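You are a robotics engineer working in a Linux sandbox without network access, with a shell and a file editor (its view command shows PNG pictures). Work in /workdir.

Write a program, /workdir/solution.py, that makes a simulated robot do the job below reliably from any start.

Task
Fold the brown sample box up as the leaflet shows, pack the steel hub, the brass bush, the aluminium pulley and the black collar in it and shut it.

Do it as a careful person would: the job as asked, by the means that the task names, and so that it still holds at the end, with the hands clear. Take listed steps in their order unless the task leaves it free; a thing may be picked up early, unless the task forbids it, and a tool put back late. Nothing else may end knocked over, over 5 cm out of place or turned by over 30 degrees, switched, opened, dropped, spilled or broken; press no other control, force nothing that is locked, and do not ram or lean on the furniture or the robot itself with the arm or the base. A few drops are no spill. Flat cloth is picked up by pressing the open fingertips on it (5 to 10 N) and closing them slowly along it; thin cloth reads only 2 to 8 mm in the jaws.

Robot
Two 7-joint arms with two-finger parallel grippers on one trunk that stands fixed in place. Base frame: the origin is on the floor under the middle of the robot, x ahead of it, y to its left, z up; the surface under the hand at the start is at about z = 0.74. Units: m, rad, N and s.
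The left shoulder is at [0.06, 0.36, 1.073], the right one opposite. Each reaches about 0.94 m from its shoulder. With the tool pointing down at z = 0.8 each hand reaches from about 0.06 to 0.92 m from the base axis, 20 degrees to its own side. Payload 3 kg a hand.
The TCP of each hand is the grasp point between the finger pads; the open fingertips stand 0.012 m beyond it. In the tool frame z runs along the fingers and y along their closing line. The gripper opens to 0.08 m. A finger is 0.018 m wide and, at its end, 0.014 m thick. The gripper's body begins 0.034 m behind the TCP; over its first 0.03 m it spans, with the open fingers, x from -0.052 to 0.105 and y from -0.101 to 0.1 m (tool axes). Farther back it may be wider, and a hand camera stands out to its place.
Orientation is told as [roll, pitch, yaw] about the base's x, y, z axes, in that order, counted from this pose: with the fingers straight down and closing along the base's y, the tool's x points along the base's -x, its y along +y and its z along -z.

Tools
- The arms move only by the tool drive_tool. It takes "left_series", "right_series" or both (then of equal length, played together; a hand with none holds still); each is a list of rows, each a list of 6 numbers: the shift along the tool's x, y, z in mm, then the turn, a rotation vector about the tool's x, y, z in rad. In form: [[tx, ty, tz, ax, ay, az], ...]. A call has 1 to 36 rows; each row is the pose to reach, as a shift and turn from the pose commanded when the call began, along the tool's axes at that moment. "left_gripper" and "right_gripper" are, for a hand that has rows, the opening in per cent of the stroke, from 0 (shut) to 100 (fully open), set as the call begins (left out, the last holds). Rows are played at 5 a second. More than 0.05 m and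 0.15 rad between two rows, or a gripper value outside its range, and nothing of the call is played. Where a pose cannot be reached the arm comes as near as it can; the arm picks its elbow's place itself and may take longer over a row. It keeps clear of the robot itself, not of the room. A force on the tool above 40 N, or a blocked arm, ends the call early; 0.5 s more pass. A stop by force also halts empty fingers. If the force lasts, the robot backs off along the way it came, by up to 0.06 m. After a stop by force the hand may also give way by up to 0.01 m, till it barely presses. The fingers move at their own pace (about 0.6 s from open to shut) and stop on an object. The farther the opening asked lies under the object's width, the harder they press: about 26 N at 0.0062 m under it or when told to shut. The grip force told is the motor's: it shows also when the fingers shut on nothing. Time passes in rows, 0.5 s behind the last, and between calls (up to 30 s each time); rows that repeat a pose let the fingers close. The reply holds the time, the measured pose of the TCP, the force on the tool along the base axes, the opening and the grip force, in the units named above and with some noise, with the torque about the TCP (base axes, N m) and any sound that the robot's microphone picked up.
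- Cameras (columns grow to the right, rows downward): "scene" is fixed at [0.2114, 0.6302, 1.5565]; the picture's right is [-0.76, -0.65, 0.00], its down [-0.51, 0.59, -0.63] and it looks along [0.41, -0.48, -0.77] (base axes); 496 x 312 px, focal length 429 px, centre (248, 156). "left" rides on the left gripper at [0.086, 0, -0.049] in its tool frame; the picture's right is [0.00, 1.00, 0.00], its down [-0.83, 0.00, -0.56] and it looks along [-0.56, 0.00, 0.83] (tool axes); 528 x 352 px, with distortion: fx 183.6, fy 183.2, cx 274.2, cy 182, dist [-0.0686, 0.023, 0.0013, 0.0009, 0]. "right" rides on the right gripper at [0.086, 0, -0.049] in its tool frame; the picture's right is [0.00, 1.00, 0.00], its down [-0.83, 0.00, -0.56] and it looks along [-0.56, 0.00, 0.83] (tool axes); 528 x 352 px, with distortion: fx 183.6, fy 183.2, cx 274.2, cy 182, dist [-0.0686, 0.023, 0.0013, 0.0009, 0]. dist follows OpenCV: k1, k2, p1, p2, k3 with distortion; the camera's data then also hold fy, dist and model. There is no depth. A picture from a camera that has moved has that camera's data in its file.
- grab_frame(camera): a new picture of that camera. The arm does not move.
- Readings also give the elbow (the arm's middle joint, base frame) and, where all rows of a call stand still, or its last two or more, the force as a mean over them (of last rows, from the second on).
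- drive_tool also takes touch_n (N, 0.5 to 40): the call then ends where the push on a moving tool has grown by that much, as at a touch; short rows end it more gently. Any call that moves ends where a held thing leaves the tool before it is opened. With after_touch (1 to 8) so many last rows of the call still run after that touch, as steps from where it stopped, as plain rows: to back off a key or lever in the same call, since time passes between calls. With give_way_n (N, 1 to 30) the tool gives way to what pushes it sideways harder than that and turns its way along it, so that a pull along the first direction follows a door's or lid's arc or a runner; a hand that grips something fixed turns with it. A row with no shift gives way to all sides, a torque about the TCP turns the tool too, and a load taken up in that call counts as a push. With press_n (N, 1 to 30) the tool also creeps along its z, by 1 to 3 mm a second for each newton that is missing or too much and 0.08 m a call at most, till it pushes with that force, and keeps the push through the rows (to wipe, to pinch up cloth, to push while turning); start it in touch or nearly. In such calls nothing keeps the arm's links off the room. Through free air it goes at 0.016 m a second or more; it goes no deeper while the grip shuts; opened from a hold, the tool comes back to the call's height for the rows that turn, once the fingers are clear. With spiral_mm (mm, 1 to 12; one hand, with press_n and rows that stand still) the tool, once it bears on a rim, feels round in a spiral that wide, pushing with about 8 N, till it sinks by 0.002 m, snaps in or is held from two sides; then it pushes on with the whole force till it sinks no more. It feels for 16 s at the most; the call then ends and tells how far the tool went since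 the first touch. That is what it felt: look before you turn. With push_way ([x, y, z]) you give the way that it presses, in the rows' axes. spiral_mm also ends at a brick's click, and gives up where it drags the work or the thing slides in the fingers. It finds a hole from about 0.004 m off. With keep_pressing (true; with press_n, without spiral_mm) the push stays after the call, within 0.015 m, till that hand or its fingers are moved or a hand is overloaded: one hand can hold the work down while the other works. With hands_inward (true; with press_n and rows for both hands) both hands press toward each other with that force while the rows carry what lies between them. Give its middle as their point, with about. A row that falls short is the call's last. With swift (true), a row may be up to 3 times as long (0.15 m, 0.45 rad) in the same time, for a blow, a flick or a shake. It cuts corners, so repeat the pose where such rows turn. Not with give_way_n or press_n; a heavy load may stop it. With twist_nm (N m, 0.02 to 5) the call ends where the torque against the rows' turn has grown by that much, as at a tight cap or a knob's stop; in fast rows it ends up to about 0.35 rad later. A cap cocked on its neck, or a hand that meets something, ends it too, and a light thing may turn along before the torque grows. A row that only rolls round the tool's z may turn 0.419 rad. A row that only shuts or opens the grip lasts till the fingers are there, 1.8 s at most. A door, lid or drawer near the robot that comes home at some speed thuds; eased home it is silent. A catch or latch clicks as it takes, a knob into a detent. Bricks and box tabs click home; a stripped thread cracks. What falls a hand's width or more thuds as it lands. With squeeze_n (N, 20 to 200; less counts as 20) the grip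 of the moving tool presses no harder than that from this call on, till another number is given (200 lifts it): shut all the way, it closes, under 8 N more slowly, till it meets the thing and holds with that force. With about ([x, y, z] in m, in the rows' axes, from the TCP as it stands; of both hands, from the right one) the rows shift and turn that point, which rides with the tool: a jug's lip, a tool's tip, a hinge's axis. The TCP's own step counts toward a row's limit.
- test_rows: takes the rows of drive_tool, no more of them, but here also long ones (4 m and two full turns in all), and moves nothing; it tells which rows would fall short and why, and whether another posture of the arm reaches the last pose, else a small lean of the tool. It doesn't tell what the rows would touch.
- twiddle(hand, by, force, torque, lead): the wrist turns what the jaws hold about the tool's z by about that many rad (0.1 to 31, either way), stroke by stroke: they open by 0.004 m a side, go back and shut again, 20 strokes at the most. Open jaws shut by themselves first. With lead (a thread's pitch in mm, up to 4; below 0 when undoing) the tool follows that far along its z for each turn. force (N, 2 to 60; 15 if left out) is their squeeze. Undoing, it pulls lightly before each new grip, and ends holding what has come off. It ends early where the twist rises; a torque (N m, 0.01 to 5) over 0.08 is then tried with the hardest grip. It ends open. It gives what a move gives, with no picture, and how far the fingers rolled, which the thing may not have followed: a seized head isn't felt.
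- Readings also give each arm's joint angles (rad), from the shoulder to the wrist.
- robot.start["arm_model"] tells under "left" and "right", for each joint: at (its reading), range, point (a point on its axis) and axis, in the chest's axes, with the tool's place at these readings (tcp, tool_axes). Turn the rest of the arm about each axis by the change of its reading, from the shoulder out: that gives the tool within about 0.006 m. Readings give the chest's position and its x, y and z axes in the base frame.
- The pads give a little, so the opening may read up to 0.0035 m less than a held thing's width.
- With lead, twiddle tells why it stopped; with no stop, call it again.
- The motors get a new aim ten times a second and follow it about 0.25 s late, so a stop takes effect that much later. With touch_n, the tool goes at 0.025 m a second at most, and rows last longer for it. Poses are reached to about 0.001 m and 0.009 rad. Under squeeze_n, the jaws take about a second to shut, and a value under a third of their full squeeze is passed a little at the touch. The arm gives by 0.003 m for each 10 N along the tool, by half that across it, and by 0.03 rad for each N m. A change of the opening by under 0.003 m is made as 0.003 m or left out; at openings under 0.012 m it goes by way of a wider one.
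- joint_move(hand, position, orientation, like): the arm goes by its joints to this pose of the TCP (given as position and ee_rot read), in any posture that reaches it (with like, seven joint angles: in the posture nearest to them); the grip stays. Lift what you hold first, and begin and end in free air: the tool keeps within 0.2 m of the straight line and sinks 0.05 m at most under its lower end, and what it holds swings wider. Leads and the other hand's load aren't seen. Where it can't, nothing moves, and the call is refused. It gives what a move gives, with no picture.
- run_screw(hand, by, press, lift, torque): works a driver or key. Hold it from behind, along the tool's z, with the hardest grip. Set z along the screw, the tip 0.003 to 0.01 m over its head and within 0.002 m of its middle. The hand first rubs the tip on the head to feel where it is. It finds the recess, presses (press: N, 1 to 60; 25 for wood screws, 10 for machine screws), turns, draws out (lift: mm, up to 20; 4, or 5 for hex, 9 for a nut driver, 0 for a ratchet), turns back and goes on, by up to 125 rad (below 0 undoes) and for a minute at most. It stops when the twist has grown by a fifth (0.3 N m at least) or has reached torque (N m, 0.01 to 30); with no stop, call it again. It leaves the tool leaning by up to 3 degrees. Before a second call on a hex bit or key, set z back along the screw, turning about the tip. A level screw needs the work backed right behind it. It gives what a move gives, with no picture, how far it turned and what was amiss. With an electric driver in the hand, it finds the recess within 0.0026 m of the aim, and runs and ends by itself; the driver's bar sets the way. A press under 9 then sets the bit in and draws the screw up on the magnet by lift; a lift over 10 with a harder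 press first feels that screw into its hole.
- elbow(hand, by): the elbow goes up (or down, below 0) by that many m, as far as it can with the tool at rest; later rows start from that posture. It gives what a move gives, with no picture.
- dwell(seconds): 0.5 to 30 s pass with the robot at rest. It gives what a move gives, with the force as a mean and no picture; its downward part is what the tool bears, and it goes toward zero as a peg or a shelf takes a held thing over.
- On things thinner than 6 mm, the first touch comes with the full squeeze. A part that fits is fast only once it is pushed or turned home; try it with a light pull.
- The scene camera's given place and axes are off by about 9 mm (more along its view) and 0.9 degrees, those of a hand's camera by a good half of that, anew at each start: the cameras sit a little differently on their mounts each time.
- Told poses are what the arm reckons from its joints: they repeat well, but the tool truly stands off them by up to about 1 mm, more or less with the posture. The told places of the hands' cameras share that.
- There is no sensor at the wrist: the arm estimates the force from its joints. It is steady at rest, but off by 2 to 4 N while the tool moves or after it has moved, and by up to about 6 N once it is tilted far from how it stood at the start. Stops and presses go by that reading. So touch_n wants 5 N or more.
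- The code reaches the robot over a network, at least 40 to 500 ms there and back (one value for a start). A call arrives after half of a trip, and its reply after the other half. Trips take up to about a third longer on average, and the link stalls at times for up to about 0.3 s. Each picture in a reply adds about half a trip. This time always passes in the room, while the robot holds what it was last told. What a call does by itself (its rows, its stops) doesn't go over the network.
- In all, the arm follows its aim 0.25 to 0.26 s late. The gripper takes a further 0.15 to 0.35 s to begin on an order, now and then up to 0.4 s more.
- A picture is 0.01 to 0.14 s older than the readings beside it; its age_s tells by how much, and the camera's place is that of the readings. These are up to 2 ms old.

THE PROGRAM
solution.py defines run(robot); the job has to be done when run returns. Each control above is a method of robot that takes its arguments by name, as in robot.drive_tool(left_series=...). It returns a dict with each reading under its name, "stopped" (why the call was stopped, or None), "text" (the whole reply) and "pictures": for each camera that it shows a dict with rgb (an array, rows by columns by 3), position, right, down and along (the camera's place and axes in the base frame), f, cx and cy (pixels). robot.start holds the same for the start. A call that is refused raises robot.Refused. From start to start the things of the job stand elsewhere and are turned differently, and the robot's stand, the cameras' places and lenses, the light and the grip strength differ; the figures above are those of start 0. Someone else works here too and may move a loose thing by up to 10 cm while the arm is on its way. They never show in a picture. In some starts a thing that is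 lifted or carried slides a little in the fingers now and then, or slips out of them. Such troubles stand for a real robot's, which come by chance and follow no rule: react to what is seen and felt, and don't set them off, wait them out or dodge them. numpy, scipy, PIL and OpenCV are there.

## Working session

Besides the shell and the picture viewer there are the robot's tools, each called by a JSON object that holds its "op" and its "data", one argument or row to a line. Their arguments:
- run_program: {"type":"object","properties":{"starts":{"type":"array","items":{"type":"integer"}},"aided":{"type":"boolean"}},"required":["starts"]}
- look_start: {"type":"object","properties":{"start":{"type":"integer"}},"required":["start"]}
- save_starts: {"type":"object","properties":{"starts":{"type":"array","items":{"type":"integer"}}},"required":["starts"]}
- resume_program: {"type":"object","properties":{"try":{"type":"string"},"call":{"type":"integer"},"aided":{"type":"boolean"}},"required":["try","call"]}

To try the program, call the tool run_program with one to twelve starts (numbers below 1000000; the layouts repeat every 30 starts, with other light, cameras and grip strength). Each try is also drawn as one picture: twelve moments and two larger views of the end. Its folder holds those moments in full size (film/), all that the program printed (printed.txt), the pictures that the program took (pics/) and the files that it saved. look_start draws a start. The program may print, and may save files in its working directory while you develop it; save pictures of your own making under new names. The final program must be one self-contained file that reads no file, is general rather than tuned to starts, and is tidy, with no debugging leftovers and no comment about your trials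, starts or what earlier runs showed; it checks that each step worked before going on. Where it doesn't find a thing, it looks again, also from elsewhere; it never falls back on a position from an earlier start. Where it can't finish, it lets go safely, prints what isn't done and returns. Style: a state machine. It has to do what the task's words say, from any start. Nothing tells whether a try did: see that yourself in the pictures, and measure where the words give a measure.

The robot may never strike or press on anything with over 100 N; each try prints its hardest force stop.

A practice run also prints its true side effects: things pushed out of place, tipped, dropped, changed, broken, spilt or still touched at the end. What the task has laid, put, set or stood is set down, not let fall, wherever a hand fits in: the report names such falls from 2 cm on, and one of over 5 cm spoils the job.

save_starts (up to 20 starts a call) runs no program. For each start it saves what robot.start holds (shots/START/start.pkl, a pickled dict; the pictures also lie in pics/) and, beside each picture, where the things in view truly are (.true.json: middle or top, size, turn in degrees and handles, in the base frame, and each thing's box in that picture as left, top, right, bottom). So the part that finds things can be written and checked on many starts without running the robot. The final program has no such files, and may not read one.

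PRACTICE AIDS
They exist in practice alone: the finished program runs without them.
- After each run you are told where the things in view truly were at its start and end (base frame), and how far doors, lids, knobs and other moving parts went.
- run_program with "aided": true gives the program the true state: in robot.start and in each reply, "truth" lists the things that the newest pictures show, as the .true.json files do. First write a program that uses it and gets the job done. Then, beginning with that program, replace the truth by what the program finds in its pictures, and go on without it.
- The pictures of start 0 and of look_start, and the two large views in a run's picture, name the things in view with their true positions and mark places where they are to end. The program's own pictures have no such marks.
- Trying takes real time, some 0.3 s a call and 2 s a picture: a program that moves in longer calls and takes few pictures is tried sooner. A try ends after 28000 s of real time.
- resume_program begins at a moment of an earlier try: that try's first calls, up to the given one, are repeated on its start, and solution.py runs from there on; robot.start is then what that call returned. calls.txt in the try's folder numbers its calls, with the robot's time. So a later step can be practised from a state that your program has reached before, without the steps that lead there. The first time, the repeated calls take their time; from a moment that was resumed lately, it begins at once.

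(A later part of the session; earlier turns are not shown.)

```bash
cd /workdir && cat src/f_plan.py; sed -n 1,200p src/g_folds.py
```

```text
# ---------------------------------------------------------------- where to work

class Stage:
    """A way for the box to lie while it is worked on. All points are in the box frame."""

    def __init__(self, yaw, centre, zone, on_table, in_air, wrists):
        self.yaw = yaw                           # at which the arms are least in each other's way
        self.centre = np.array(centre, float)    # the point that should lie midway between the arms
        self.zone = np.array(zone, float)        # no part may lie within these
        self.on_table = np.array(on_table)       # these need table under them
        self.in_air = np.array(in_air)           # these, with their heights, must keep clear of the leaflet
        self.wrists = wrists                     # these must be within reach

    def slack(self, bench, poses):
        """The least of all margins for each of these poses (x, y, yaw) of the box."""
        def placed(points):
            return poses[:, None, :2] + np.array(points) @ np.stack([unit(yaws).T, unit(yaws + 90).T], axis=1)

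        yaws = poses[:, 2]
        centres = placed([self.centre])[:, 0].T
        margins = [bench.margin(placed(self.on_table)), bench.room(placed(self.in_air[:, :2]), self.in_air[:, 2])]
        margins += [reach_margin(hand, placed(points)) + 15 for hand, points in self.wrists.items()]
        margins += [38 - 0.1 * np.abs(centres[1] - 45) - 1.5 * np.abs(yaws - self.yaw - bearing(centres) + 5)]
        return np.column_stack(margins).min(axis=1)


TRAY_ZONE = [(165, 60), (135, -135), (60, -205), (-60, -205), (-135, -135), (-165, 60), (-122, 250), (-66, 307),
             (66, 307), (122, 250)]
LID_ZONE = [(95, -95), (-95, -95), (-155, 170), (-155, 250), (-60, 335), (60, 335), (155, 250), (155, 170)]
CARD_RIM = [(135, 0, 20), (135, 110, 20), (122, 180, 20), (122, 248, 20), (66, 307, 20)]

EDGE_STAGE = Stage(                              # the fingers get under the left side and the inner wall
    yaw=-22, centre=(0, 0), zone=TRAY_ZONE,
    on_table=[(-145, 33), (-145, -33), (55, -188), (-55, -188)],
    in_air=CARD_RIM + [(230, 0, 70), (165, 100, 85)],
    wrists={'left': [(-155, 0), (0, 160)], 'right': [(140, 0), (0, -195)]})
TRAY_STAGE = Stage(                              # the right side, the creasing of both sides, the ears
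    yaw=-22, centre=(0, 0), zone=TRAY_ZONE,
    on_table=[(-42, -150), (-47, -115), (-80, 5)],
    in_air=CARD_RIM + [(255, 0, 45), (240, 60, 35), (238, 115, 35), (205, 185, 40), (150, 215, 45), (238, -115, 35)],
    wrists={'left': [(170, 113), (-170, 113), (-160, 0)], 'right': [(160, 0), (170, -113), (0, -150)]})
WING_STAGE = Stage(
    yaw=-39, centre=(0, 196), zone=LID_ZONE,
    on_table=[(0, -10), (-135, 174), (-135, 240)],
    in_air=CARD_RIM + [(245, 207, 45), (205, 260, 45), (170, 307, 46)],
    wrists={'left': [(-150, 207), (0, 260)], 'right': [(150, 207), (0, -120)]})
LID_STAGE = Stage(                               # the flap, the back wall, packing and shutting
    yaw=-25, centre=(0, 196), zone=LID_ZONE,
    on_table=[(-70, -65), (70, -65), (-33, 315)],
    in_air=CARD_RIM + [(100, 350, 46), (100, 385, 45), (50, 430, 45), (0, 460, 45)],
    wrists={'left': [(-120, 40), (0, 470), (0, 60)], 'right': [(120, 40), (0, -139), (0, 160)]})


def plan(bench, *stages):
    """The best pose of the box for each of the stages; one for all, if that leaves margins enough."""
    poses = np.mgrid[300:700:8, -340:200:8, -66:1:3].reshape(3, -1).T.astype(float)
    slacks = np.array([stage.slack(bench, poses) for stage in stages])
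    if slacks.min(axis=0).max() > 18:
        slacks[:] = slacks.min(axis=0)
    return {stage: poses[slack.argmax()] for stage, slack in zip(stages, slacks)}


MIDDLE = np.array([0.0, 62.0])                   # of the flat blank

# Where two fingertips can press on the card to drag it: (point, bearing of the line between them,
# creases that must be flat).
DRAG_SPOTS = [
    ((0, 287), 0, ('back', 'lid', 'flap')),
    ((104, 147), 90, ('right side', 'right wing')),
    ((-104, 147), 90, ('left side', 'left wing')),
    ((0, -100), 0, ('left side', 'right side', 'front')),
    ((0, 205), 0, ('back', 'lid')),
]


def footprint(box):
    """Points of the box's rims as seen from above, in the box frame."""
    return edge_points(panel_frames({**box, 'x': 0, 'y': 0, 'yaw': 0}), slice(None, None, 3))[:, :2]


def route(box, goal, bench):
    """Frames that lead the box to a pose in small steps, giving way to what stands on the table."""
    outline = footprint(box)
    turn = (goal[2] - box['yaw'] + 270) % 360 - 270
    start, end = carry(box_frame(box), MIDDLE), carry(flat(*goal), MIDDLE)
    count = 1 + int(max(abs(turn) / 6, np.linalg.norm(end - start) / 25))
    frames = [box_frame(box)]
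    for share in np.arange(1, count) / count:
        pose = flat(*(start + share * (end - start)), box['yaw'] + share * turn) @ flat(*-MIDDLE)
        while bench.room(carry(pose, outline)).min() < 25 and bench.margin(carry(pose, MIDDLE)) > 90:
            pose = flat(-4, 0) @ pose
        frames.append(pose)
    return frames + [flat(*goal)]


def choose_drag(box, frames, bench):
    """The hold that takes the box farthest along a route: (hand, point, azimuth in the box frame, frames)."""
    best, best_count = None, 1
    for hand in HANDS:
        for point, line, creases in DRAG_SPOTS:
            if max(abs(box[name]) for name in creases) > 8:
                continue
            for azimuth in (line + 90, line - 90):
                count = 0
                for pose in frames:
                    place = pose @ flat(*point, azimuth)
                    if (bench.margin(carry(place, [(0, 47), (0, -47)])).min() < 20
                            or bench.room(carry(place, HAND_OUTLINE), 46).min() < 15
                            or reach_margin(hand, place[:2, 3]) < 15
                            or turn_margin(hand, bearing(place[:, 0])) < 35
                            or apart(frames[0], pose)[1] > 65):
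                        break
                    count += 1
                if count > best_count:
                    best, best_count = (hand, point, azimuth, frames[:count]), count
    if best is None:
        raise Setback('there is no hold on the box to drag it by')
    return best


def parking_place(bench, busy, others, start):
    """A free place for a part; `busy` maps the distance from where the box will be worked on."""
    margins = [bench.margins - 35, bench.rooms - 70, busy - 32, reach_margin('right', GRID)]
    margins += [(np.linalg.norm(GRID - other, axis=-1) - 62) for other in others]
    slack = np.min(margins, axis=0)
    far_side = np.maximum(GRID[..., 1], 0)
    score = np.minimum(slack, 14) - 0.01 * np.linalg.norm(GRID - start, axis=-1) - 0.03 * far_side
    return GRID[np.unravel_index(score.argmax(), score.shape)]


def place_inside(radius, others):
    """A place on the box's floor with room for a part and for the fingers at its sides."""
    places = lattice(48, 1.5)
    x, y = places.T
    gaps = [64 - radius - np.abs(x), y + 60 - radius, 33 - y]
    for other_radius, other in others:
        gaps.append(np.linalg.norm(places - other, axis=1) - radius - other_radius)
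        gaps += [np.linalg.norm(places + (side * (radius + 10), 0) - other, axis=1) - 10 - other_radius
                 for side in (-1, 1)]
    off_corner = np.hypot(np.abs(x) - 36, np.abs(y + 1.5) - 28.5)
    return places[(np.minimum(np.min(gaps, axis=0), 4) - 0.02 * off_corner).argmax()]


def grasp_lean(place):
    """How far the right wrist has to lean back toward its shoulder to reach a place."""
    distance = np.linalg.norm(place - SHOULDER['right'])
    return min(0.28 * (distance - 765), 33) if distance > 785 else 0.0


def grasp_attitude(place, lean, others, box, bench):
    """The attitude in which the right hand has most room to take or leave a part."""
    rims = edge_points(panel_frames(box))
    walls = rims[rims[:, 2] > 30, :2]

    def room(azimuth):
        hand = flat(*place, azimuth)
        body, fingers = carry(hand, HAND_OUTLINE), carry(hand, [(0, y) for y in (-47, -32, 32, 47)])
        gaps = [bench.room(body).min(), turn_margin('right', azimuth) - 35]
        gaps += [np.linalg.norm(fingers - other, axis=1).min() - 34 for other in others]
        gaps.append(np.linalg.norm(fingers[:, None] - rims[:, :2], axis=-1).min() + 5)
        if len(walls):
            gaps.append(np.linalg.norm(body[:, None] - walls, axis=-1).min() - 25)
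        return min(*gaps, 20) - 0.02 * abs(azimuth - 240)

    outward = 360 + bearing(place - SHOULDER['right'])
    azimuth = max(outward + np.arange(-20, 21, 10) if lean else range(120, 420, 10), key=room)
    return attitude(azimuth, *-lean * unit(azimuth))


def round_part(base, rotation, place):
    """For each height of the fingers' lowest edge, the pose with the jaws round an upright part."""
    return lambda height: tool(base, rotation, (*place, height + np.abs(rotation[2]) @ CAMERA_EDGE), (0, 0, 0))


# ---------------------------------------------------------------- folding

class Folder:
    """The hand motions that fold the card. `base` is always the box frame.

    A crease springs back by about two fifths, so it is bent far beyond its place and held there.
    """

    SETTING_TIME = 10

    def __init__(self, arms):
        self.arms = arms
        self.level = dict.fromkeys(HANDS, 0.6)   # the height at which each hand last felt the table

    def hold_down(self, hand, base, place, azimuth, lean=0.0, newtons=22, width=56):
        """Keeps the card from sliding, with two fingertips that hover over it."""
        def pose_at(height):
            return self.holder(base, place, azimuth, lean, height)

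        self.arms.fly({hand: pose_at(30)}, jaws={hand: width})
        self.arms.press(hand, pose_at, CARD + self.level[hand], newtons)

    @staticmethod
    def holder(base, place, azimuth, lean, height):
        return tool(base, attitude(azimuth, *lean * unit(azimuth)), (*place, height), CAMERA_EDGE if lean else TIP)

    @staticmethod
    def fingers(edge, span, first, second, lean):
        """Puts the backs of the two fingertips at (outward, height) from a crease, leaning outward."""
        (x1, z1), (x2, z2) = first, second
        rotation = spin(Z, np.degrees((x2 - x1) / span)) @ spin(X, np.degrees((z1 - z2) / span)) @ attitude(0, lean)
        return tool(edge, rotation, ((x1 + x2) / 2, 0, (z1 + z2) / 2 + 0.31 * max(lean, 0)), BACK_EDGE)

    def feel_edge(self, hand, edge, length, width, newtons, lead):
        """Slides the first finger along the table against the card's edge.

        Gives the aim that bears on the edge with that force, as (distance from the crease, height of the table).
        """
        arms, span = self.arms, width + 20

        def height():
            return carry(arms.pose(hand), BACK_EDGE)[2]

        def hover(z):
            return self.fingers(edge, span, (length + 5, z), (length + 5 + lead, z), -2)

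        def slide(x, z):
            arms.move({hand: self.fingers(edge, span, (x, z - 0.7), (x + lead, z + 0.8), -2)}, CREEP)

        arms.fly({hand: hover(30)}, jaws={hand: width})
        arms.move({hand: hover(self.level[hand] + 3.5)}, WARY)
        sag = np.clip(0.7 * (self.level[hand] + 3.7 - height()), -0.5, 1.2)
        arms.move({hand: hover(self.level[hand] + sag - 2.5)}, CREEP)
        self.level[hand] = height()
        level = self.level[hand] + sag
        slide(length + 5, level)
        x = length - 1
        for _ in range(7):
            slide(x, level)
            level -= np.clip(height() - self.level[hand] - 1.2, 0, 1)      # pushing makes the hand ride up
            lacking = newtons - edge[:3, 0] @ arms.force(hand)
            if lacking < 1:
                return x, level
            x -= min(2, lacking / 1.5)
        raise Setback('the edge of the card was not felt')

    def lift_edge(self, hand, edge, length, width=32):
        """Raises a flat panel: the fingers take turns to rub its edge upward, then swing it up."""
        lead = 5
        x, level = self.feel_edge(hand, edge, length, width, 14, lead)
        low, high = level + 1.5, level + 5

        def at(first, second, lean):
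            return self.fingers(edge, width + 20, first, second, lean)

        def first_lifts(x, lean):
            return [at((x, high), (x + lead, low), lean), at((x, high), (x, low), lean),
                    at((x + lead, high), (x, low), lean)]

        def second_lifts(x, lean):
            return [at((x + lead, low), (x, high), lean), at((x, low), (x, high), lean),
                    at((x, low), (x + lead, high), lean)]

        def swung(x, angle):
            dx, dz = length * (unit(angle) - (cos(12), 10 / length))
            return at((x + lead + dx, high + dz), (x + dx, low + dz), 5)

        self.arms.move({hand: first_lifts(x - 0.3, -2) + second_lifts(x - 1.2, 5) + first_lifts(x - 2, 5)}, CREEP, 0.85)
        self.arms.move({hand: [swung(x - 1.5, angle) for angle in np.linspace(np.degrees(10 / length), 50, 12)]}, 1.5)
        self.arms.move({hand: [at((length + 12, z), (length + 12, z), 0) for z in (15, 45)]}, BRISK)

    def fold_panel(self, worker, edge, length, angle, top, base, *hold):
        """One hand holds the card down while the other raises a panel and, given a `top`, creases it."""
        holder = OTHER[worker]
        # The worker hovers as near as it will come, so that the holding arm makes room while it can still move.
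        for height, outward in ((100, 20), (65, -12)):
            self.arms.fly({holder: self.holder(base, *hold, height),
                           worker: tool(edge, attitude(0), (length + outward, 0, height))})
        self.hold_down(holder, base, *hold)
        if angle < 12:
            self.lift_edge(worker, edge, length)
        if top:
            self.crease(worker, edge, length, np.clip(angle, 15, 55), top)
        self.arms.rise(100, step=BRISK)

    def crease(self, hand, edge, length, start, top):
        """Bends a raised panel from `start` to `top` degrees, first by its edge and then by its face."""
        def path(*places):
            return {hand: [tool(edge, attitude(0, lean), (x, 0, z), BACK_EDGE) for x, z, lean in places]}

        def on_edge(angle, squeeze):
            return length * cos(angle) + 1.5 * sin(angle) - squeeze, max(4, length * sin(angle) - 10), 0

        def on_face(angle):
            radius, over = 8 + 0.515 * length, max(angle - 90, 0)
            return (radius * cos(angle) + 1.5 * sin(angle) - 2,
                    1.5 + radius * sin(angle) - 1.5 * cos(angle) - over / 30, np.clip(over / 2, 15, 20))

        arms, outside = self.arms, on_edge(start - 5, -8)
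        arms.move(path((outside[0], 60, 0)), BRISK, jaws={hand: 32})
        arms.move(path(outside, on_edge(start, -3)), WARY)
        arms.move(path(*(on_edge(angle, 4) for angle in np.linspace(start, 60, 6))), 1.0)
        arms.move(path(on_face(80), *map(on_face, np.linspace(90, top, 7))), SLOW)
        arms.wait(self.SETTING_TIME)
        arms.move(path(*map(on_face, np.linspace(top, 80, 6)), (length - 10, 32, 0), (length - 5, 90, 0)), WARY)

    def set_sides(self, edges):
        """Nudges the sides to a slight outward lean, at which the ears prop the fold of the front wall."""
        def poses(*places):
            return {hand: [tool(edge, attitude(0, 8), (x, 0, z), BACK_EDGE) for x, z in places]
                    for hand, edge in edges.items()}

        self.arms.fly({hand: path[0] for hand, path in poses((24, 80)).items()}, jaws=dict.fromkeys(edges, 70))
        self.arms.move(poses((24, 38), (16, 38)), WARY)
        self.arms.move(poses((5.2, 38)), 1.5, rest=2)
        self.arms.move(poses((24, 38), (24, 90)), WARY)

    def turn_ears(self, base, end, ears, top):
        """Swings the ears at the front (end -1) or back (end 1) inward; `ears` holds (sign, angle of its side)."""
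        worker = 'right' if end < 0 else 'left'
        held_at = (0, 160 if end < 0 else -115)

        def pushing(sign, side, angle, height=11.0, gap=0.0):
            along, outward = unit(angle + 90) * (sign, end), unit(angle) * (sign, end)
            lean = np.interp(angle, (40, 90), (14, 2))
            crease = np.array([sign * (HALF_X + 9.5 * cos(side) / sin(side)), end * EAR_Y])
            return tool(base, attitude(bearing(outward), *lean * outward),
                        (*(crease + 40 * along + (1.5 + gap) * outward), height + 0.16 * lean), BACK_EDGE)

        self.arms.fly({OTHER[worker]: self.holder(base, held_at, -90 * end, 0, 100),
                       worker: pushing(*ears[0], 0, 90, 20)}, jaws={worker: 0})
        self.hold_down(OTHER[worker], base, held_at, -90 * end, newtons=16, width=STROKE)
        for ear in ears:
            self.arms.fly({worker: pushing(*ear, 0, 70, 20)})
            self.arms.move({worker: [pushing(*ear, 0, gap=20), pushing(*ear, 0, gap=8)]}, WARY)
            self.arms.move({worker: [pushing(*ear, angle) for angle in np.linspace(0, top, 34)]}, 4.0)
            self.arms.wait(self.SETTING_TIME)
            self.arms.move({worker: [pushing(*ear, angle) for angle in np.linspace(top, 70, 10)]
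                            + [pushing(*ear, 70, 70)]}, BRISK)
        self.arms.rise(100, step=BRISK)

    @staticmethod
    def on_inner_wall(front, top, inner, along):
        """A point on the outer face of the inner wall, as (distance before the box's middle, height)."""
        slope = front + top + inner
        return ((HALF_Y, CARD / 2) + WALL * unit(front) + WALL_TOP * unit(front + top)
                + along * unit(slope) + CARD / 2 * unit(slope - 90))

    def raise_front(self, base, box):
        """Lifts the front wall by the edge of the inner wall and gives its creases a first bend."""
        arms, edge, length = self.arms, base @ flat(0, 0, -90), 179.5

        def at(*places):
            return [tool(edge, attitude(0), (x, 0, z), BACK_EDGE) for x, z in places]

        def both(first, second):
            return self.fingers(edge, 100, first, second, -2)

        def on_edge(angle):
            x, z = self.on_inner_wall(angle, 0.46 * angle, 0.46 * angle, INNER) + (squeeze, 0)
            z, lead = low + max(0, z - 4), 4 * max(0, 1 - angle / 25)
            return (x + lead, z + lead), (x, z)

        arms.fly({'left': self.holder(base, (0, 160), 90, 0, 100), 'right': at((195, 100))[0]}, jaws={'right': STROKE})
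        self.hold_down('left', base, (0, 160), 90, newtons=18, width=STROKE)
        if box['front'] + box['top'] < 20:
            x, level = self.feel_edge('right', edge, length, STROKE, 8, 4)
            squeeze, low = x - length, level - 0.7
            arms.move({'right': [both((x + first, low + 4), (x + second, low))
                                 for first, second in ((0, 4), (0, 0), (4, 0))]}, CREEP)
            arms.move({'right': [both(*on_edge(angle)) for angle in np.linspace(1.5, 32, 16)]}, 3.0)
            # The fingers take turns to step down, so that the edge cannot slip from under them.
            x, z = on_edge(32)[1]
            steps = [(x, z), (x + 5, z), (x + 5, z - 8), (x, z - 8)]
            arms.move({'right': [both(step, steps[0]) for step in steps] + [both(steps[-1], step) for step in steps]},
                      SLOW, 1.5)
        else:
            x, z = self.on_inner_wall(box['front'], box['top'], 0, INNER)
            arms.move({'right': at((x + 15, max(z - 12, 4)), (x - 4, max(z - 12, 4)), (143, 60))}, 3.0)
        for place in ((118, 65), (95, 73)):
```

```bash
cd /workdir && sed -n 200,400p src/g_folds.py
```

```text
        for place in ((118, 65), (95, 73)):
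            arms.move({'right': at(place)}, 3.0)
            arms.wait(self.SETTING_TIME / 2)
        arms.move({'right': at((150, 73), (160, 100))}, 10.0)
        arms.rise(100, step=BRISK)

    @staticmethod
    def over_front(base, inner_finger, height, width):
        """The right hand across the front wall, its inner finger that far before the box's middle."""
        return tool(base, attitude(0, -4), (0, -inner_finger - width / 2, height))

    def roll_front(self, base, box):
        """Rolls the inner wall over the ears with one finger and clamps it against the front wall."""
        arms = self.arms

        def pushing(front, top, inner, back=0.0, up=0.0):
            slope = front + top + inner
            x, z = self.on_inner_wall(front, top, inner, 36)
            return self.over_front(base, x + 7 + 7 * sin(slope) * abs(sin(slope)) + back,
                                   z + 7 * abs(sin(slope) * cos(slope)) + up, 48)

        def astride(outer_finger, height, width):
            return tool(base, attitude(0, -4, -25), (0, -outer_finger, height), (0, width / 2, 12))

        rest = box['front'] - 5, box['top'], box['inner']
        bent_over = sum(rest) > 115
        arms.fly({'left': self.holder(base, (0, 160), 90, 0, 100),
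                  'right': astride(130, 100, 60) if bent_over else pushing(*rest, back=20, up=55)},
                 jaws={'right': 60 if bent_over else 48})
        self.hold_down('left', base, (0, 160), 90, newtons=18, width=STROKE)
        if bent_over:
            arms.move({'right': [astride(130, 36, 60), astride(80, 36, 60)]}, 4.0)
            arms.move({'right': astride(80, 38, 36)}, 3.0, jaws={'right': 36}, rest=2)
        else:
            arms.move({'right': pushing(*rest, back=15)}, WARY)
            arms.move({'right': [pushing(*angles) for angles in (rest, (62, 40, 3), (75, 48, 8), (88, 55, 12))]}, 4.0)
            arms.move({'right': [pushing(89, 65, 13), pushing(89, 75, 15)]}, SLOW)
            arms.move({'right': [self.over_front(base, 40, 45, 48), self.over_front(base, 40, 38, 48)]}, SLOW)
        arms.move({'right': self.over_front(base, 42, 38, 36)}, SLOW, 2.0, jaws={'right': 36}, rest=2)
        arms.move({'right': self.over_front(base, 42, 22, 36)}, SLOW)
        for width in (28, 21, 16):
            arms.move({'right': self.over_front(base, 78.3 - width, 20, width)}, SLOW, jaws={'right': width}, rest=2)

    def press_front(self, base, latched=False):
        """The jaws guide the double wall without gripping it, while the palm presses its tabs home."""
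        arms, clicks = self.arms, self.arms.clicks

        def at(height, width=10.0):
            return {'right': self.over_front(base, 78.8 - width, self.level['right'] + height, width)}

        def pressed_home(newtons):
            height, unloaded = 7.0, arms.force('right')[2]
            for _ in range(6):
                arms.move(at(height), CREEP if height == 7 else 1.0, rest=2)
                load = arms.force('right')[2] - unloaded
                if load > (12 if arms.clicks > clicks else newtons - 3):
                    break
                height -= min((newtons - load) / 3.2, 2.5)
            return latched or arms.clicks > clicks

        for attempt in range(6):
            arms.move(at(13, 16), SLOW, jaws={'right': 16}, rest=2)
            arms.move(at(12), SLOW, jaws={'right': 12.1}, rest=6)
            if pressed_home(23):
                break
            # Tabs that stand on the rims of their slots drop in when the loaded wall is pinched.
            arms.grip('right', 0, squeeze_n=20)
            arms.move(at(7.5), 1.0)
            arms.grip('right', 13)
            if pressed_home(min(27 + attempt, 31)):
                break
        arms.move(at(13), SLOW, jaws={'right': 18}, rest=2)
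        arms.rise(100, ['right'], WARY)
        arms.rise(100, step=BRISK)

    @staticmethod
    def on_lid(back, lid, along, off=CARD / 2):
        """A point outside the lid, as (y, height)."""
        return (HALF_Y, CARD / 2) + WALL * unit(back) + along * unit(back + lid) + off * unit(back + lid - 90)

    def raise_back(self, base):
        """Tips the tray to get a finger under the lid, and creases the back wall upright."""
        arms = self.arms

        def under(y, height):
            return tool(base, attitude(-90, 0, 40), (0, y, height), CAMERA_EDGE)

        def lifting(*angles):
            return [under(*self.on_lid(back, lid, 126)) for back, lid in angles]

        pinch = tool(base, attitude(0), (0, -73.3, 12))
        tipped = base @ pivot(np.array([0, -78.0, 0]), X, 10) @ np.linalg.inv(base) @ frame(origin=(0, 0, 1)) @ pinch
        arms.fly({'right': frame(origin=(0, 0, 65)) @ pinch, 'left': under(320, 90)}, jaws={'right': 40, 'left': 0})
        arms.move({'right': pinch, 'left': under(312, 30)}, WARY)
        arms.grip('right', 0, squeeze_n=40)
        if not 6 < arms.width('right') < 13:
            raise Setback('the front wall was not gripped')
        arms.move({'right': tipped}, turn=1.2)
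        arms.move({'left': [under(290, 17), under(254, 17)]}, WARY)
        arms.move({'right': pinch, 'left': under(254, 19)}, turn=1.2)
        arms.move({'left': lifting((3, 5), (10, 9), (20, 12), (35, 13), (50, 13), (65, 13), (80, 12), (90, 12))}, 8.0)
        arms.wait(self.SETTING_TIME)
        arms.move({'left': lifting((75, 5), (60, 0), (45, 0), (28, 0)) + [under(320, 110)]}, 15.0)
        arms.grip('right', 14.5)
        self.press_front(base, latched=True)

    def shut_lid(self, base, box):
        """Swings the lid over with the left hand and tucks its flap in with the right."""
        arms, width = self.arms, 60

        def fork(back, lid, along, gap=0.0):
            """The forward finger of the left hand on the lid."""
            rotation, normal = attitude(180, 0, 40), np.array([0, *unit(back + lid - 90)])
            place = (0, *self.on_lid(back, lid, along)) + normal * (gap + 7 * abs(normal @ rotation[:, 1]))
            return tool(base, rotation, place, (0, -width / 2 - 7, 12))

        def astride(lid):
            """One finger of the left hand behind the back wall and the other on the lid."""
            behind = np.array([HALF_Y + 1.7, 38])
            front = min((self.on_lid(90, lid, along) for along in np.arange(30, 70, 0.1)),
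                        key=lambda point: abs(np.linalg.norm(point - behind) - width))
            return tool(base, attitude(180, 0, 180 - bearing(front - behind) % 360), (0, *(front + behind) / 2))

        def finger(y, height):
            return tool(base, attitude(-90, 0, -18), (0, y, height), BACK_EDGE)

        def on_flap(lid, flap, off=CARD / 2):
            slope = 90 + lid + flap
            return finger(*(self.on_lid(90, lid, LID, 0) + 25 * unit(slope) + off * unit(slope - 90)))

        rest, bent = box['back'] - 5, max(box['lid'] - 5, 0)
        arms.fly({'left': tool(base, attitude(180), (0, 290, 200))}, jaws={'left': width})
        arms.fly({'right': finger(-95, 80), 'left': fork(rest, bent, 200, 60)}, jaws={'right': 70})
        # The right fingers stand against the front wall, so that the box cannot slide away from the left.
        arms.move({'right': [finger(-95, 42), finger(-84, 42)]}, WARY)
        arms.move({'right': finger(-78.5, 42)}, 1.0)
        arms.fly({'left': fork(rest, bent, 126, 15)})
        arms.move({'left': [fork(back, max(bent, min(12, 3 + (back - rest) / 2)), 126)
                            for back in np.linspace(rest + 2, 80, 4)]}, WARY)
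        arms.move({'left': fork(90, max(bent, 14), 124)}, 1.0)
        arms.move({'left': fork(90, max(bent, 32), 115)}, WARY)
        arms.move({'right': finger(-140, 70)}, WARY)
        arms.move({'right': finger(-130, 110)}, jaws={'right': 0})
        arms.move({'left': [fork(90, max(lid, bent), along) for lid, along in ((42, 100), (52, 80), (59, 66))]}, 3.0)
        gives = dict.fromkeys(HANDS, np.zeros(3))
        arms.strain({'left': astride(60)}, gives)
        arms.move({'right': on_flap(60, box['flap'], 16)}, 10.0)
        arms.move({'right': on_flap(60, box['flap'])}, SLOW)
        for lid, flap in ((61, 80), (63, 95), (67, 102), (72, 103), (77, 103)):
            arms.strain({'left': astride(lid), 'right': on_flap(lid, flap)}, gives)
        arms.move({'right': finger(-95, 62)}, SLOW)
        arms.move({'right': finger(-150, 90)}, BRISK)
        for lid in (83, 88):
            arms.strain({'left': astride(lid)}, gives)
        arms.wait(self.SETTING_TIME)
        arms.move({'left': tool(base, attitude(180, 0, 12), (0, 60, 75))}, SLOW)
        arms.rise(120)

    def level_lid(self, base):
        """Presses the front of the shut lid down until it is flush with the walls."""
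        def above(height):
            return tool(base, attitude(-90), (0, -40, height))

        self.arms.fly({'right': above(110)}, jaws={'right': STROKE})
        self.arms.move({'right': above(70)}, WARY)
        self.arms.move({'right': above(self.level['right'] + WALL + CARD - 1)}, 1.0)
        self.arms.wait(self.SETTING_TIME)
        self.arms.move({'right': above(65)}, 1.0)
        self.arms.rise(120)
```

```bash
cd /workdir && cat src/h_job.py
```

```text
# ---------------------------------------------------------------- the job

class Job:
    """A state machine. Each state is a method that checks its own work and gives the next state."""

    TRIES = 5
    SURVEY_PLACES = {'left': (410, 260, 450), 'right': (410, -200, 450)}
    STEPS = {
        'survey': 'finding the blank',
        'lay_blank': 'laying the blank ready',
        'fold_sides': 'folding the sides up',
        'fold_ears': 'turning the ears in',
        'fold_front': 'folding the front wall up',
        'lock_front': 'locking the inner wall',
        'fold_wings': 'folding the wings',
        'fold_flap': 'folding the flap',
        'fold_back': 'folding the back wall up',
        'pack': 'packing the parts',
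        'shut': 'shutting the lid',
    }

    def __init__(self, robot):
        self.robot = robot
        self.arms = Arms(robot)
        self.folder = Folder(self.arms)
        self.cameras = {hand: Camera() for hand in HANDS}
        self.box = self.bench = None
        self.places = {}         # the pose of the box for each stage

    def run(self, state='survey'):
        setbacks = dict.fromkeys(self.STEPS, 0)
        while state:
            try:
                state = getattr(self, state)()
            except (Setback, self.robot.Refused) as setback:
                print(f'Setback while {self.STEPS[state]}: {setback}')
                setbacks[state] += 1
                self.withdraw()
                if setbacks[state] >= self.TRIES:
                    undone = list(self.STEPS.values())[list(self.STEPS).index(state):]
                    print('Not done:', ', '.join(undone))
                    return
        print('The box is folded, packed and shut.')

    def withdraw(self):
        """Sets down what is held and backs the hands out along their fingers, one that bears on the box last."""
        arms = self.arms
        try:
            if arms.carrying and arms.width('right') > 20:
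                lowered = frame(origin=(0, 0, 15 - arms.aim['right'][2, 3])) @ arms.aim['right']
                arms.play({'right': lowered}, SLOW, touch_n=8)
            arms.carrying = False
            for hand in sorted(HANDS, key=lambda hand: arms.force(hand)[2]):
                if arms.aim[hand][2, 3] < 200:
                    if arms.width(hand) > 2:
                        opening = np.clip(arms.width(hand) + 8, 48, STROKE)
                        arms.play({hand: arms.aim[hand]}, jaws={hand: opening}, rest=3)
                    arms.play({hand: arms.aim[hand] @ frame(origin=(0, 0, -70))}, 8.0)
            arms.play({hand: frame(origin=(0, side * 70, 60)) @ arms.aim[hand]
                       for hand, side in zip(HANDS, (1, -1))}, 20.0)
        except Setback as setback:
            print(f'The hands stay where they are: {setback}')

    # ---- looking

    @property
    def base(self):
        return box_frame(self.box)

    def view(self, hand):
        return View(self.cameras[hand], self.robot.grab_frame(camera=hand)['pictures'][hand])

    def views_from(self, poses):
        self.arms.fly(poses, jaws=dict.fromkeys(poses, STROKE))
        return [self.view(hand) for hand in poses]

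    def views_from_above(self):
        self.arms.rise(160)
        self.arms.fly({hand: tool(TABLE, attitude(180), place) for hand, place in self.SURVEY_PLACES.items()},
                      jaws=dict.fromkeys(HANDS, STROKE))
        for hand in HANDS:
            self.arms.untwist(hand)
        return [self.view(hand) for hand in HANDS]

    def stand_aside(self, hand):
        self.arms.fly({hand: tool(TABLE, attitude(180), self.SURVEY_PLACES[hand])})

    def measure(self, views, guesses, creases):
        """Takes over the best of the boxes that the guesses lead to; gives how well it fits."""
        self.box, fit = max((locate(views, guess, creases) for guess in guesses),
                            key=lambda found: overlap(views, found[0]))
        return fit

    def look_from_above(self, *creases):
        views, expected = self.views_from_above(), self.box
        if (self.measure(views, [expected], creases) < 0.5
                and self.measure(views, [expected, search(views, expected)], creases) < 0.2):
            self.box = expected
            raise Setback('the box was not seen')
        return views

    def look(self, *creases, shapes=({},)):
        """Measures the box's pose and the named creases, from its ends or, once the lid is up, from its sides."""
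        def poses(**stands):
            return {hand: tool(self.base, attitude(azimuth), place) for hand, (azimuth, place) in stands.items()}

        if self.arms.is_twisted():
            self.views_from_above()
        if self.box['back'] < 20:
            views = self.views_from(poses(left=(90, (0, 260, 170)), right=(-90, (0, -120, 170))))
        else:
            self.arms.rise(190)
            stands = poses(left=(180, (-140, 40, 190)), right=(0, (140, 40, 190)))
            nearest_first = sorted(HANDS, key=lambda hand: apart(self.arms.aim[hand], self.base)[0])
            views = [self.views_from({hand: stands[hand]})[0] for hand in nearest_first]
        if self.measure(views, [{**self.box, **shape} for shape in shapes], creases) < 0.5:
            self.look_from_above(*creases)

    def verify(self, creases, expected, least, most=180):
        """Looks whether creases that were just folded have come to rest where they should."""
        self.box.update(dict.fromkeys(creases, expected))
        self.look(*creases)
        for name in creases:
            if not least <= self.box[name] <= most:
                raise Setback(f'the {name} stands at {self.box[name]:.0f} degrees')

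    def lid_swing(self, *shapes):
        """Looks by how many degrees the lid has swung over; it is shut at 180."""
        self.look('back', 'lid', shapes=shapes or ({},))
        if self.box['lid'] > 60:
            # Only the camera that faces away from the robot is sure to have the table behind the lid's edge.
            view = self.view('left')
            self.box['lid'] = max(range(40, 93),
                                  key=lambda angle: overlap([view], {**self.box, 'lid': angle}) + 3 * angle)
        return self.box['back'] + self.box['lid']

    def calibrate(self):
        """Finds how the cameras sit on the hands, from views of the flat blank from all round."""
        views = self.views_from_above()
        for hand in HANDS:
            home = self.arms.aim[hand]
            side = 1 if hand == 'left' else -1
            for azimuth, shift, height in ((180, (0, -110), 220), (180, (0, 110), 170), (180 - 90 * side, (0, 0), 200),
                                           (180 - 170 * side, (0, 0), 240)):
                place = carry(self.base, MIDDLE) + (shift[0], side * shift[1]) + 30 * unit(azimuth)
                place[1] = side * max(side * place[1], -90)
                while (self.bench.room(carry(flat(*place, azimuth), HAND_OUTLINE)).min() < 10
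                       or np.linalg.norm(place - SHOULDER[hand]) > 700) and place[0] > 380:
                    place[0] -= 10
                views += self.views_from({hand: tool(TABLE, attitude(azimuth), (*place, height))})
            self.arms.fly({hand: home})
        self.box, _ = locate(views[:2], self.box)
        self.box, fit = refine(views, self.box, POSE, list(self.cameras.values()), (10, 6, 3, 2))
        if fit < 0.6:
            raise Setback('the views of the blank do not agree')

    # ---- moving things about

    def take(self, place, others):
        """Picks up the part that lies near a place with the right hand; gives its radius and the hand's lean."""
        for _ in range(5):
            lean = grasp_lean(place)
            rotation = grasp_attitude(place, lean, others, self.box, self.bench)
            if self.box['back'] > 20:
                self.arms.rise(150, ['right'])
                self.arms.fly({'right': round_part(TABLE, rotation, place)(150)})
            view, = self.views_from({'right': round_part(TABLE, rotation, place)(90)})
            radius, widths, found = self.size_up(view, place)
            moved, place = np.linalg.norm(found - place), found
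            if moved < 8 and self.grasp(widths, round_part(TABLE, rotation, place)):
                return radius, lean
        raise Setback('a part could not be gripped')

    def size_up(self, view, place):
        """The part near a place: its radius, the least and greatest opening that a sound grip reads, its centre."""
        upright = fit_part(view, place + lattice(36, 2))
        if upright:
            radius = PARTS[upright[0]][0]
            return radius, (2 * radius - 4.5, 2 * radius + 1.5), upright[1]
        for spot in spot_parts([view], self.box, self.bench):
            if np.linalg.norm(spot - place) < 30:
                return TOPPLED_RADIUS, (14, 50), spot
        raise Missing('the part is not where it was seen')

    def grasp(self, widths, pose_at):
        """Closes the right hand on a part and lifts it a little; if that fails, leaves it and gives False."""
        arms, (least, most) = self.arms, widths
        arms.move({'right': pose_at(60)}, jaws={'right': most + 16.5})
        arms.move({'right': pose_at(11)}, WARY)
        if arms.force('right')[2] < 10:
            arms.move({'right': pose_at(self.folder.level['right'] + 3.5)}, SLOW)
            arms.grip('right', 0, squeeze_n=40)
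            if least < arms.width('right') < most:
                arms.carrying = True
                arms.move({'right': pose_at(16)}, 3.0)
                return True
            arms.grip('right', most + 16.5)
        arms.move({'right': pose_at(60)}, WARY)
        return False

    def put(self, pose_at, floor):
        """Sets the held part down on a floor of that height; one that has slid in the jaws lands early."""
        arms, height = self.arms, floor + self.folder.level['right'] + 3
        arms.move({'right': pose_at(height + 15)}, WARY)
        width = arms.width('right')
        arms.play({'right': pose_at(height)}, 0.8, touch_n=8)
        arms.carrying = False
        arms.grip('right', width + 6.5)
        arms.move({'right': pose_at(height + 30)}, WARY)
        arms.rise(110, ['right'])

    def draw_inward(self, place):
        """Draws a part that has fallen against a wall toward the box's middle, with the fingertips on its top."""
        arms, start = self.arms, np.clip(place, (-58, -55), (58, 40))
        end = start + np.clip(place, (-42, -28), (42, 70)) - place

        def at(point, height):
            return tool(self.base, attitude(-90), (*point, height))

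        arms.fly({'right': at(start, 70)}, jaws={'right': 0})
        arms.move({'right': at(start, 48)}, WARY)
        if arms.play({'right': at(start, 14)}, 1.0, touch_n=7):
            top = carry(arms.pose('right'), TIP)[2]
            arms.move({'right': [at(start, top - 2), at(end, top - 2)]}, 1.5)
        arms.rise(110, ['right'], BRISK)

    def busy_map(self, frames=()):
        """The distance from where the box will be worked on, or dragged along these frames."""
        return distance_to(covered([carry(flat(*pose), stage.zone) for stage, pose in self.places.items()]
                                   + [carry(pose, footprint(self.box)) for pose in frames]))

    def park(self, place, others, busy):
        """Moves a part to a free place within easy reach, and gives that place."""
        goal = parking_place(self.bench, busy, others, place)
        _, lean = self.take(place, others)
        at_goal = round_part(TABLE, grasp_attitude(goal, lean, others, self.box, self.bench), goal)
        height = 35 if self.box['front'] < 20 else 70
        self.arms.rise(height + 12, ['right'], BRISK)
        self.arms.fly({'right': at_goal(height)})
        self.put(at_goal, 0.0)
        return goal

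    def clear_table(self, frames):
        """Parks the parts that lie in the box's way or almost out of reach."""
        busy, empty = self.busy_map(frames[1:]), []
        for _ in range(6):
            parts = [place for place in spot_parts(self.look_from_above(), self.box, self.bench)
                     if sum(np.linalg.norm(place - other) < 20 for other in empty) < 2]
            in_the_way = [number for number, place in enumerate(parts)
                          if look_up(busy, place) < 28 or grasp_lean(place)]
            if not in_the_way:
                return
            for number in sorted(in_the_way, key=lambda number: parts[number][1]):
                try:
                    parts[number] = self.park(parts[number], parts[:number] + parts[number + 1:], busy)
                except Missing:
                    empty.append(parts[number])
                    break
        raise Setback('a part keeps lying in the way')

    def find_parts(self):
        """The places of the parts on the table; if none shows from above, both hands look from elsewhere."""
        parts = spot_parts(self.look_from_above(), self.box, self.bench)
        for shift in ((130, 100, -90), (130, -160, -90), (-40, -160, -90)):
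            if parts:
                return parts
            parts = spot_parts(self.views_from({hand: tool(TABLE, attitude(180), np.add(place, shift))
                                                for hand, place in self.SURVEY_PLACES.items()}), self.box, self.bench)
        return parts

    def pack_part(self, place, others, inside):
        """Takes a part from the table into the box; gives its radius and its place there."""
        if grasp_lean(place):
            place = self.park(place, others, self.busy_map())
        radius, _ = self.take(place, others)
        goal = place_inside(radius, inside)

        def in_box(height):
            return tool(self.base, attitude(-90), (*goal, height))

        self.arms.rise(80, ['right'], BRISK)
        beside_lid = carry(np.linalg.inv(self.base), place)[1] - 30
        if beside_lid > 0:
            self.arms.move({'right': frame(origin=-beside_lid * self.base[:3, 1]) @ self.arms.aim['right']})
        self.arms.fly({'right': in_box(68)})
        self.put(in_box, CARD)
        return radius, goal

    def drag(self, frames):
        hand, point, azimuth, frames = choose_drag(self.box, frames, self.bench)

        def on_card(pose, height):
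            return tool(pose, attitude(azimuth), (*point, height))

        self.arms.fly({hand: on_card(frames[0], 110)}, jaws={hand: STROKE})
        self.arms.move({hand: on_card(frames[0], 55)}, BRISK)
        height = self.arms.press(hand, lambda z: on_card(frames[0], z), CARD + self.folder.level[hand], 19)
        self.arms.play({hand: [on_card(pose, height) for pose in frames]}, 2.5, 1.5)
        self.arms.rise(60, [hand], WARY)
        reached = self.arms.aim[hand] @ np.linalg.inv(on_card(TABLE, 48))
        self.box.update(x=reached[0, 3], y=reached[1, 3], yaw=bearing(reached[:, 0]))

    def is_laid(self, stage):
        """Whether the box lies near its place for a stage, with hardly less room than was planned."""
        poses = np.array([[self.box[key] for key in POSE], self.places[stage]])
        distance, angle = apart(*(flat(*pose) @ flat(*stage.centre) for pose in poses))
        slack, planned = stage.slack(self.bench, poses)
        return distance < 20 and angle < 6 and slack > min(12, planned - 8)

    def lay(self, stage):
        """Drags the box to its place for a stage, unless it lies there."""
        for drags in range(10):
            if self.is_laid(stage):
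                if drags:
                    self.look()
                return
            self.clear_table(route(self.box, self.places[stage], self.bench))
            self.drag(route(self.box, self.places[stage], self.bench))
            self.look_from_above()
        raise Setback('the box would not slide to its place')

    def get_ready(self, stage, *creases):
        self.look(*creases)
        self.lay(stage)

    def pair(self, offset, y):
        """For each hand the frame of its crease of a pair, with x across the panel."""
        return {hand: self.base @ flat(sign * offset, y, 90 - 90 * sign) for hand, sign in zip(HANDS, (-1, 1))}

    # ---- the states

    def survey(self):
        views = self.views_from_above()
        self.box = search(views, new_box(0, 0, 0))
        self.bench = Bench(views, self.box)
        self.calibrate()
        self.bench = Bench(views, self.box)
        self.places = {**plan(self.bench, EDGE_STAGE, TRAY_STAGE), **plan(self.bench, WING_STAGE),
                       **plan(self.bench, LID_STAGE)}
        return 'lay_blank'

    def lay_blank(self):
        self.look_from_above()
        self.lay(EDGE_STAGE)
        self.calibrate()
        return 'fold_sides'

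    def fold_sides(self):
        self.look('left side', 'right side')
        for hand, sign, stage in zip(HANDS, (-1, 1), (EDGE_STAGE, TRAY_STAGE)):
            side = f'{hand} side'
            if self.box[side] < 12:
                self.lay(stage)
                self.folder.fold_panel(hand, self.pair(HALF_X, 0)[hand], SIDE, 0, None,
                                       self.base, (-sign * 48, sign * 25), 45 + sign * 90, 12)
                self.verify([side], 22, 12)
        for hand, sign in zip(HANDS, (-1, 1)):
            side = f'{hand} side'
            if self.box[side] < 76:
                self.lay(TRAY_STAGE)
                self.folder.fold_panel(hand, self.pair(HALF_X, 0)[hand], SIDE, self.box[side], 148,
                                       self.base, (0, sign * 150), sign * 90, 0)
                self.verify([side], 86, 76, 100)
        return 'fold_ears'

    def fold_ears(self):
        for end, word in ((-1, 'front'), (1, 'back')):
            names = [f'{hand} {word} ear' for hand in HANDS]
            self.get_ready(TRAY_STAGE, *names)
            ears = [(sign, self.box[f'{hand} side']) for hand, sign in (('right', 1), ('left', -1))
                    if self.box[f'{hand} {word} ear'] < 70]
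            if ears:
                self.folder.turn_ears(self.base, end, ears, 142)
                self.verify(names, 85, 70)
                self.box.update(dict.fromkeys(names, 85))
        return 'fold_front'

    def fold_front(self):
        self.get_ready(EDGE_STAGE, 'front', 'top', 'left side', 'right side')
        if self.box['front'] < 18:
            self.folder.set_sides(self.pair(HALF_X, 0))
            self.folder.raise_front(self.base, self.box)
            self.box.update({'top': 27, 'left side': 84, 'right side': 84})
            self.verify(['front'], 30, 18)
        return 'lock_front'

    def lock_front(self):
        raised, sprung_back = {'front': 30, 'top': 27, 'inner': 0}, {'front': 52, 'top': 36, 'inner': 72}
        locked = {'front': 90, 'top': 80, 'inner': 99, 'left side': 89, 'right side': 89,
                  'left front ear': 90, 'right front ear': 90}
        self.look('front', shapes=(raised, sprung_back))
        if self.box['front'] < 82:
            self.lay(EDGE_STAGE)
            self.folder.roll_front(self.base, self.box)
            self.folder.press_front(self.base)
            self.box.update(locked)
            self.verify(['front'], 90, 82)
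        self.box.update(locked)
        return 'fold_wings'

    def fold_wings(self):
        self.get_ready(WING_STAGE, 'left wing', 'right wing')
        for hand, sign in zip(HANDS, (-1, 1)):
            wing = f'{hand} wing'
            if self.box[wing] < 87:
                self.folder.fold_panel(hand, self.pair(WING_X, 207)[hand], WING, self.box[wing], 156,
                                       self.base, (-sign * 52, 207), 90 + 90 * sign, 14)
                self.verify([wing], 93, 87)
        return 'fold_flap'

    def fold_flap(self):
        self.get_ready(LID_STAGE, 'flap')
        if self.box['flap'] < 48:
            self.folder.fold_panel('left', self.base @ flat(0, FLAP_Y, 90), FLAP, self.box['flap'], 97,
                                   self.base, (0, 150), -90, 0)
            self.verify(['flap'], 58, 48)
        return 'fold_back'

    def fold_back(self):
        self.get_ready(LID_STAGE, 'back')
        if self.box['back'] < 25:
            self.folder.raise_back(self.base)
            self.verify(['back'], 42, 25)
        return 'pack'

    def pack(self):
        for _ in range(8):
            self.look('back')
            self.stand_aside('left')
            view, = self.views_from({'right': tool(self.base, attitude(-90), (0, 20, 130))})
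            inside = parts_inside(view, self.base)
            at_wall = [place for radius, place in inside if abs(place[0]) + radius > 76 or place[1] - radius < -64]
            if at_wall:
                self.draw_inward(at_wall[0])
                continue
            if len(inside) == len(PARTS):
                return 'shut'
            parts = self.find_parts()
            if not parts:
                raise Setback('a part was not found')
            while parts and len(inside) < len(PARTS):
                with suppress(Missing):
                    inside.append(self.pack_part(parts.pop(0), parts, inside))
        raise Setback('not all parts are seen in their places')

    def shut(self):
        if self.lid_swing() < 165:
            self.folder.shut_lid(self.base, self.box)
            if self.lid_swing({'back': 88, 'lid': 90, 'flap': 88}, {'back': 52, 'lid': 55, 'flap': 62}) < 165:
                raise Setback('the lid sprang open')
        self.stand_aside('left')
        self.folder.level_lid(self.base)
        if self.lid_swing() < 176:
            raise Setback('the lid stands proud')
        return None


def run(robot):
    Job(robot).run()
```

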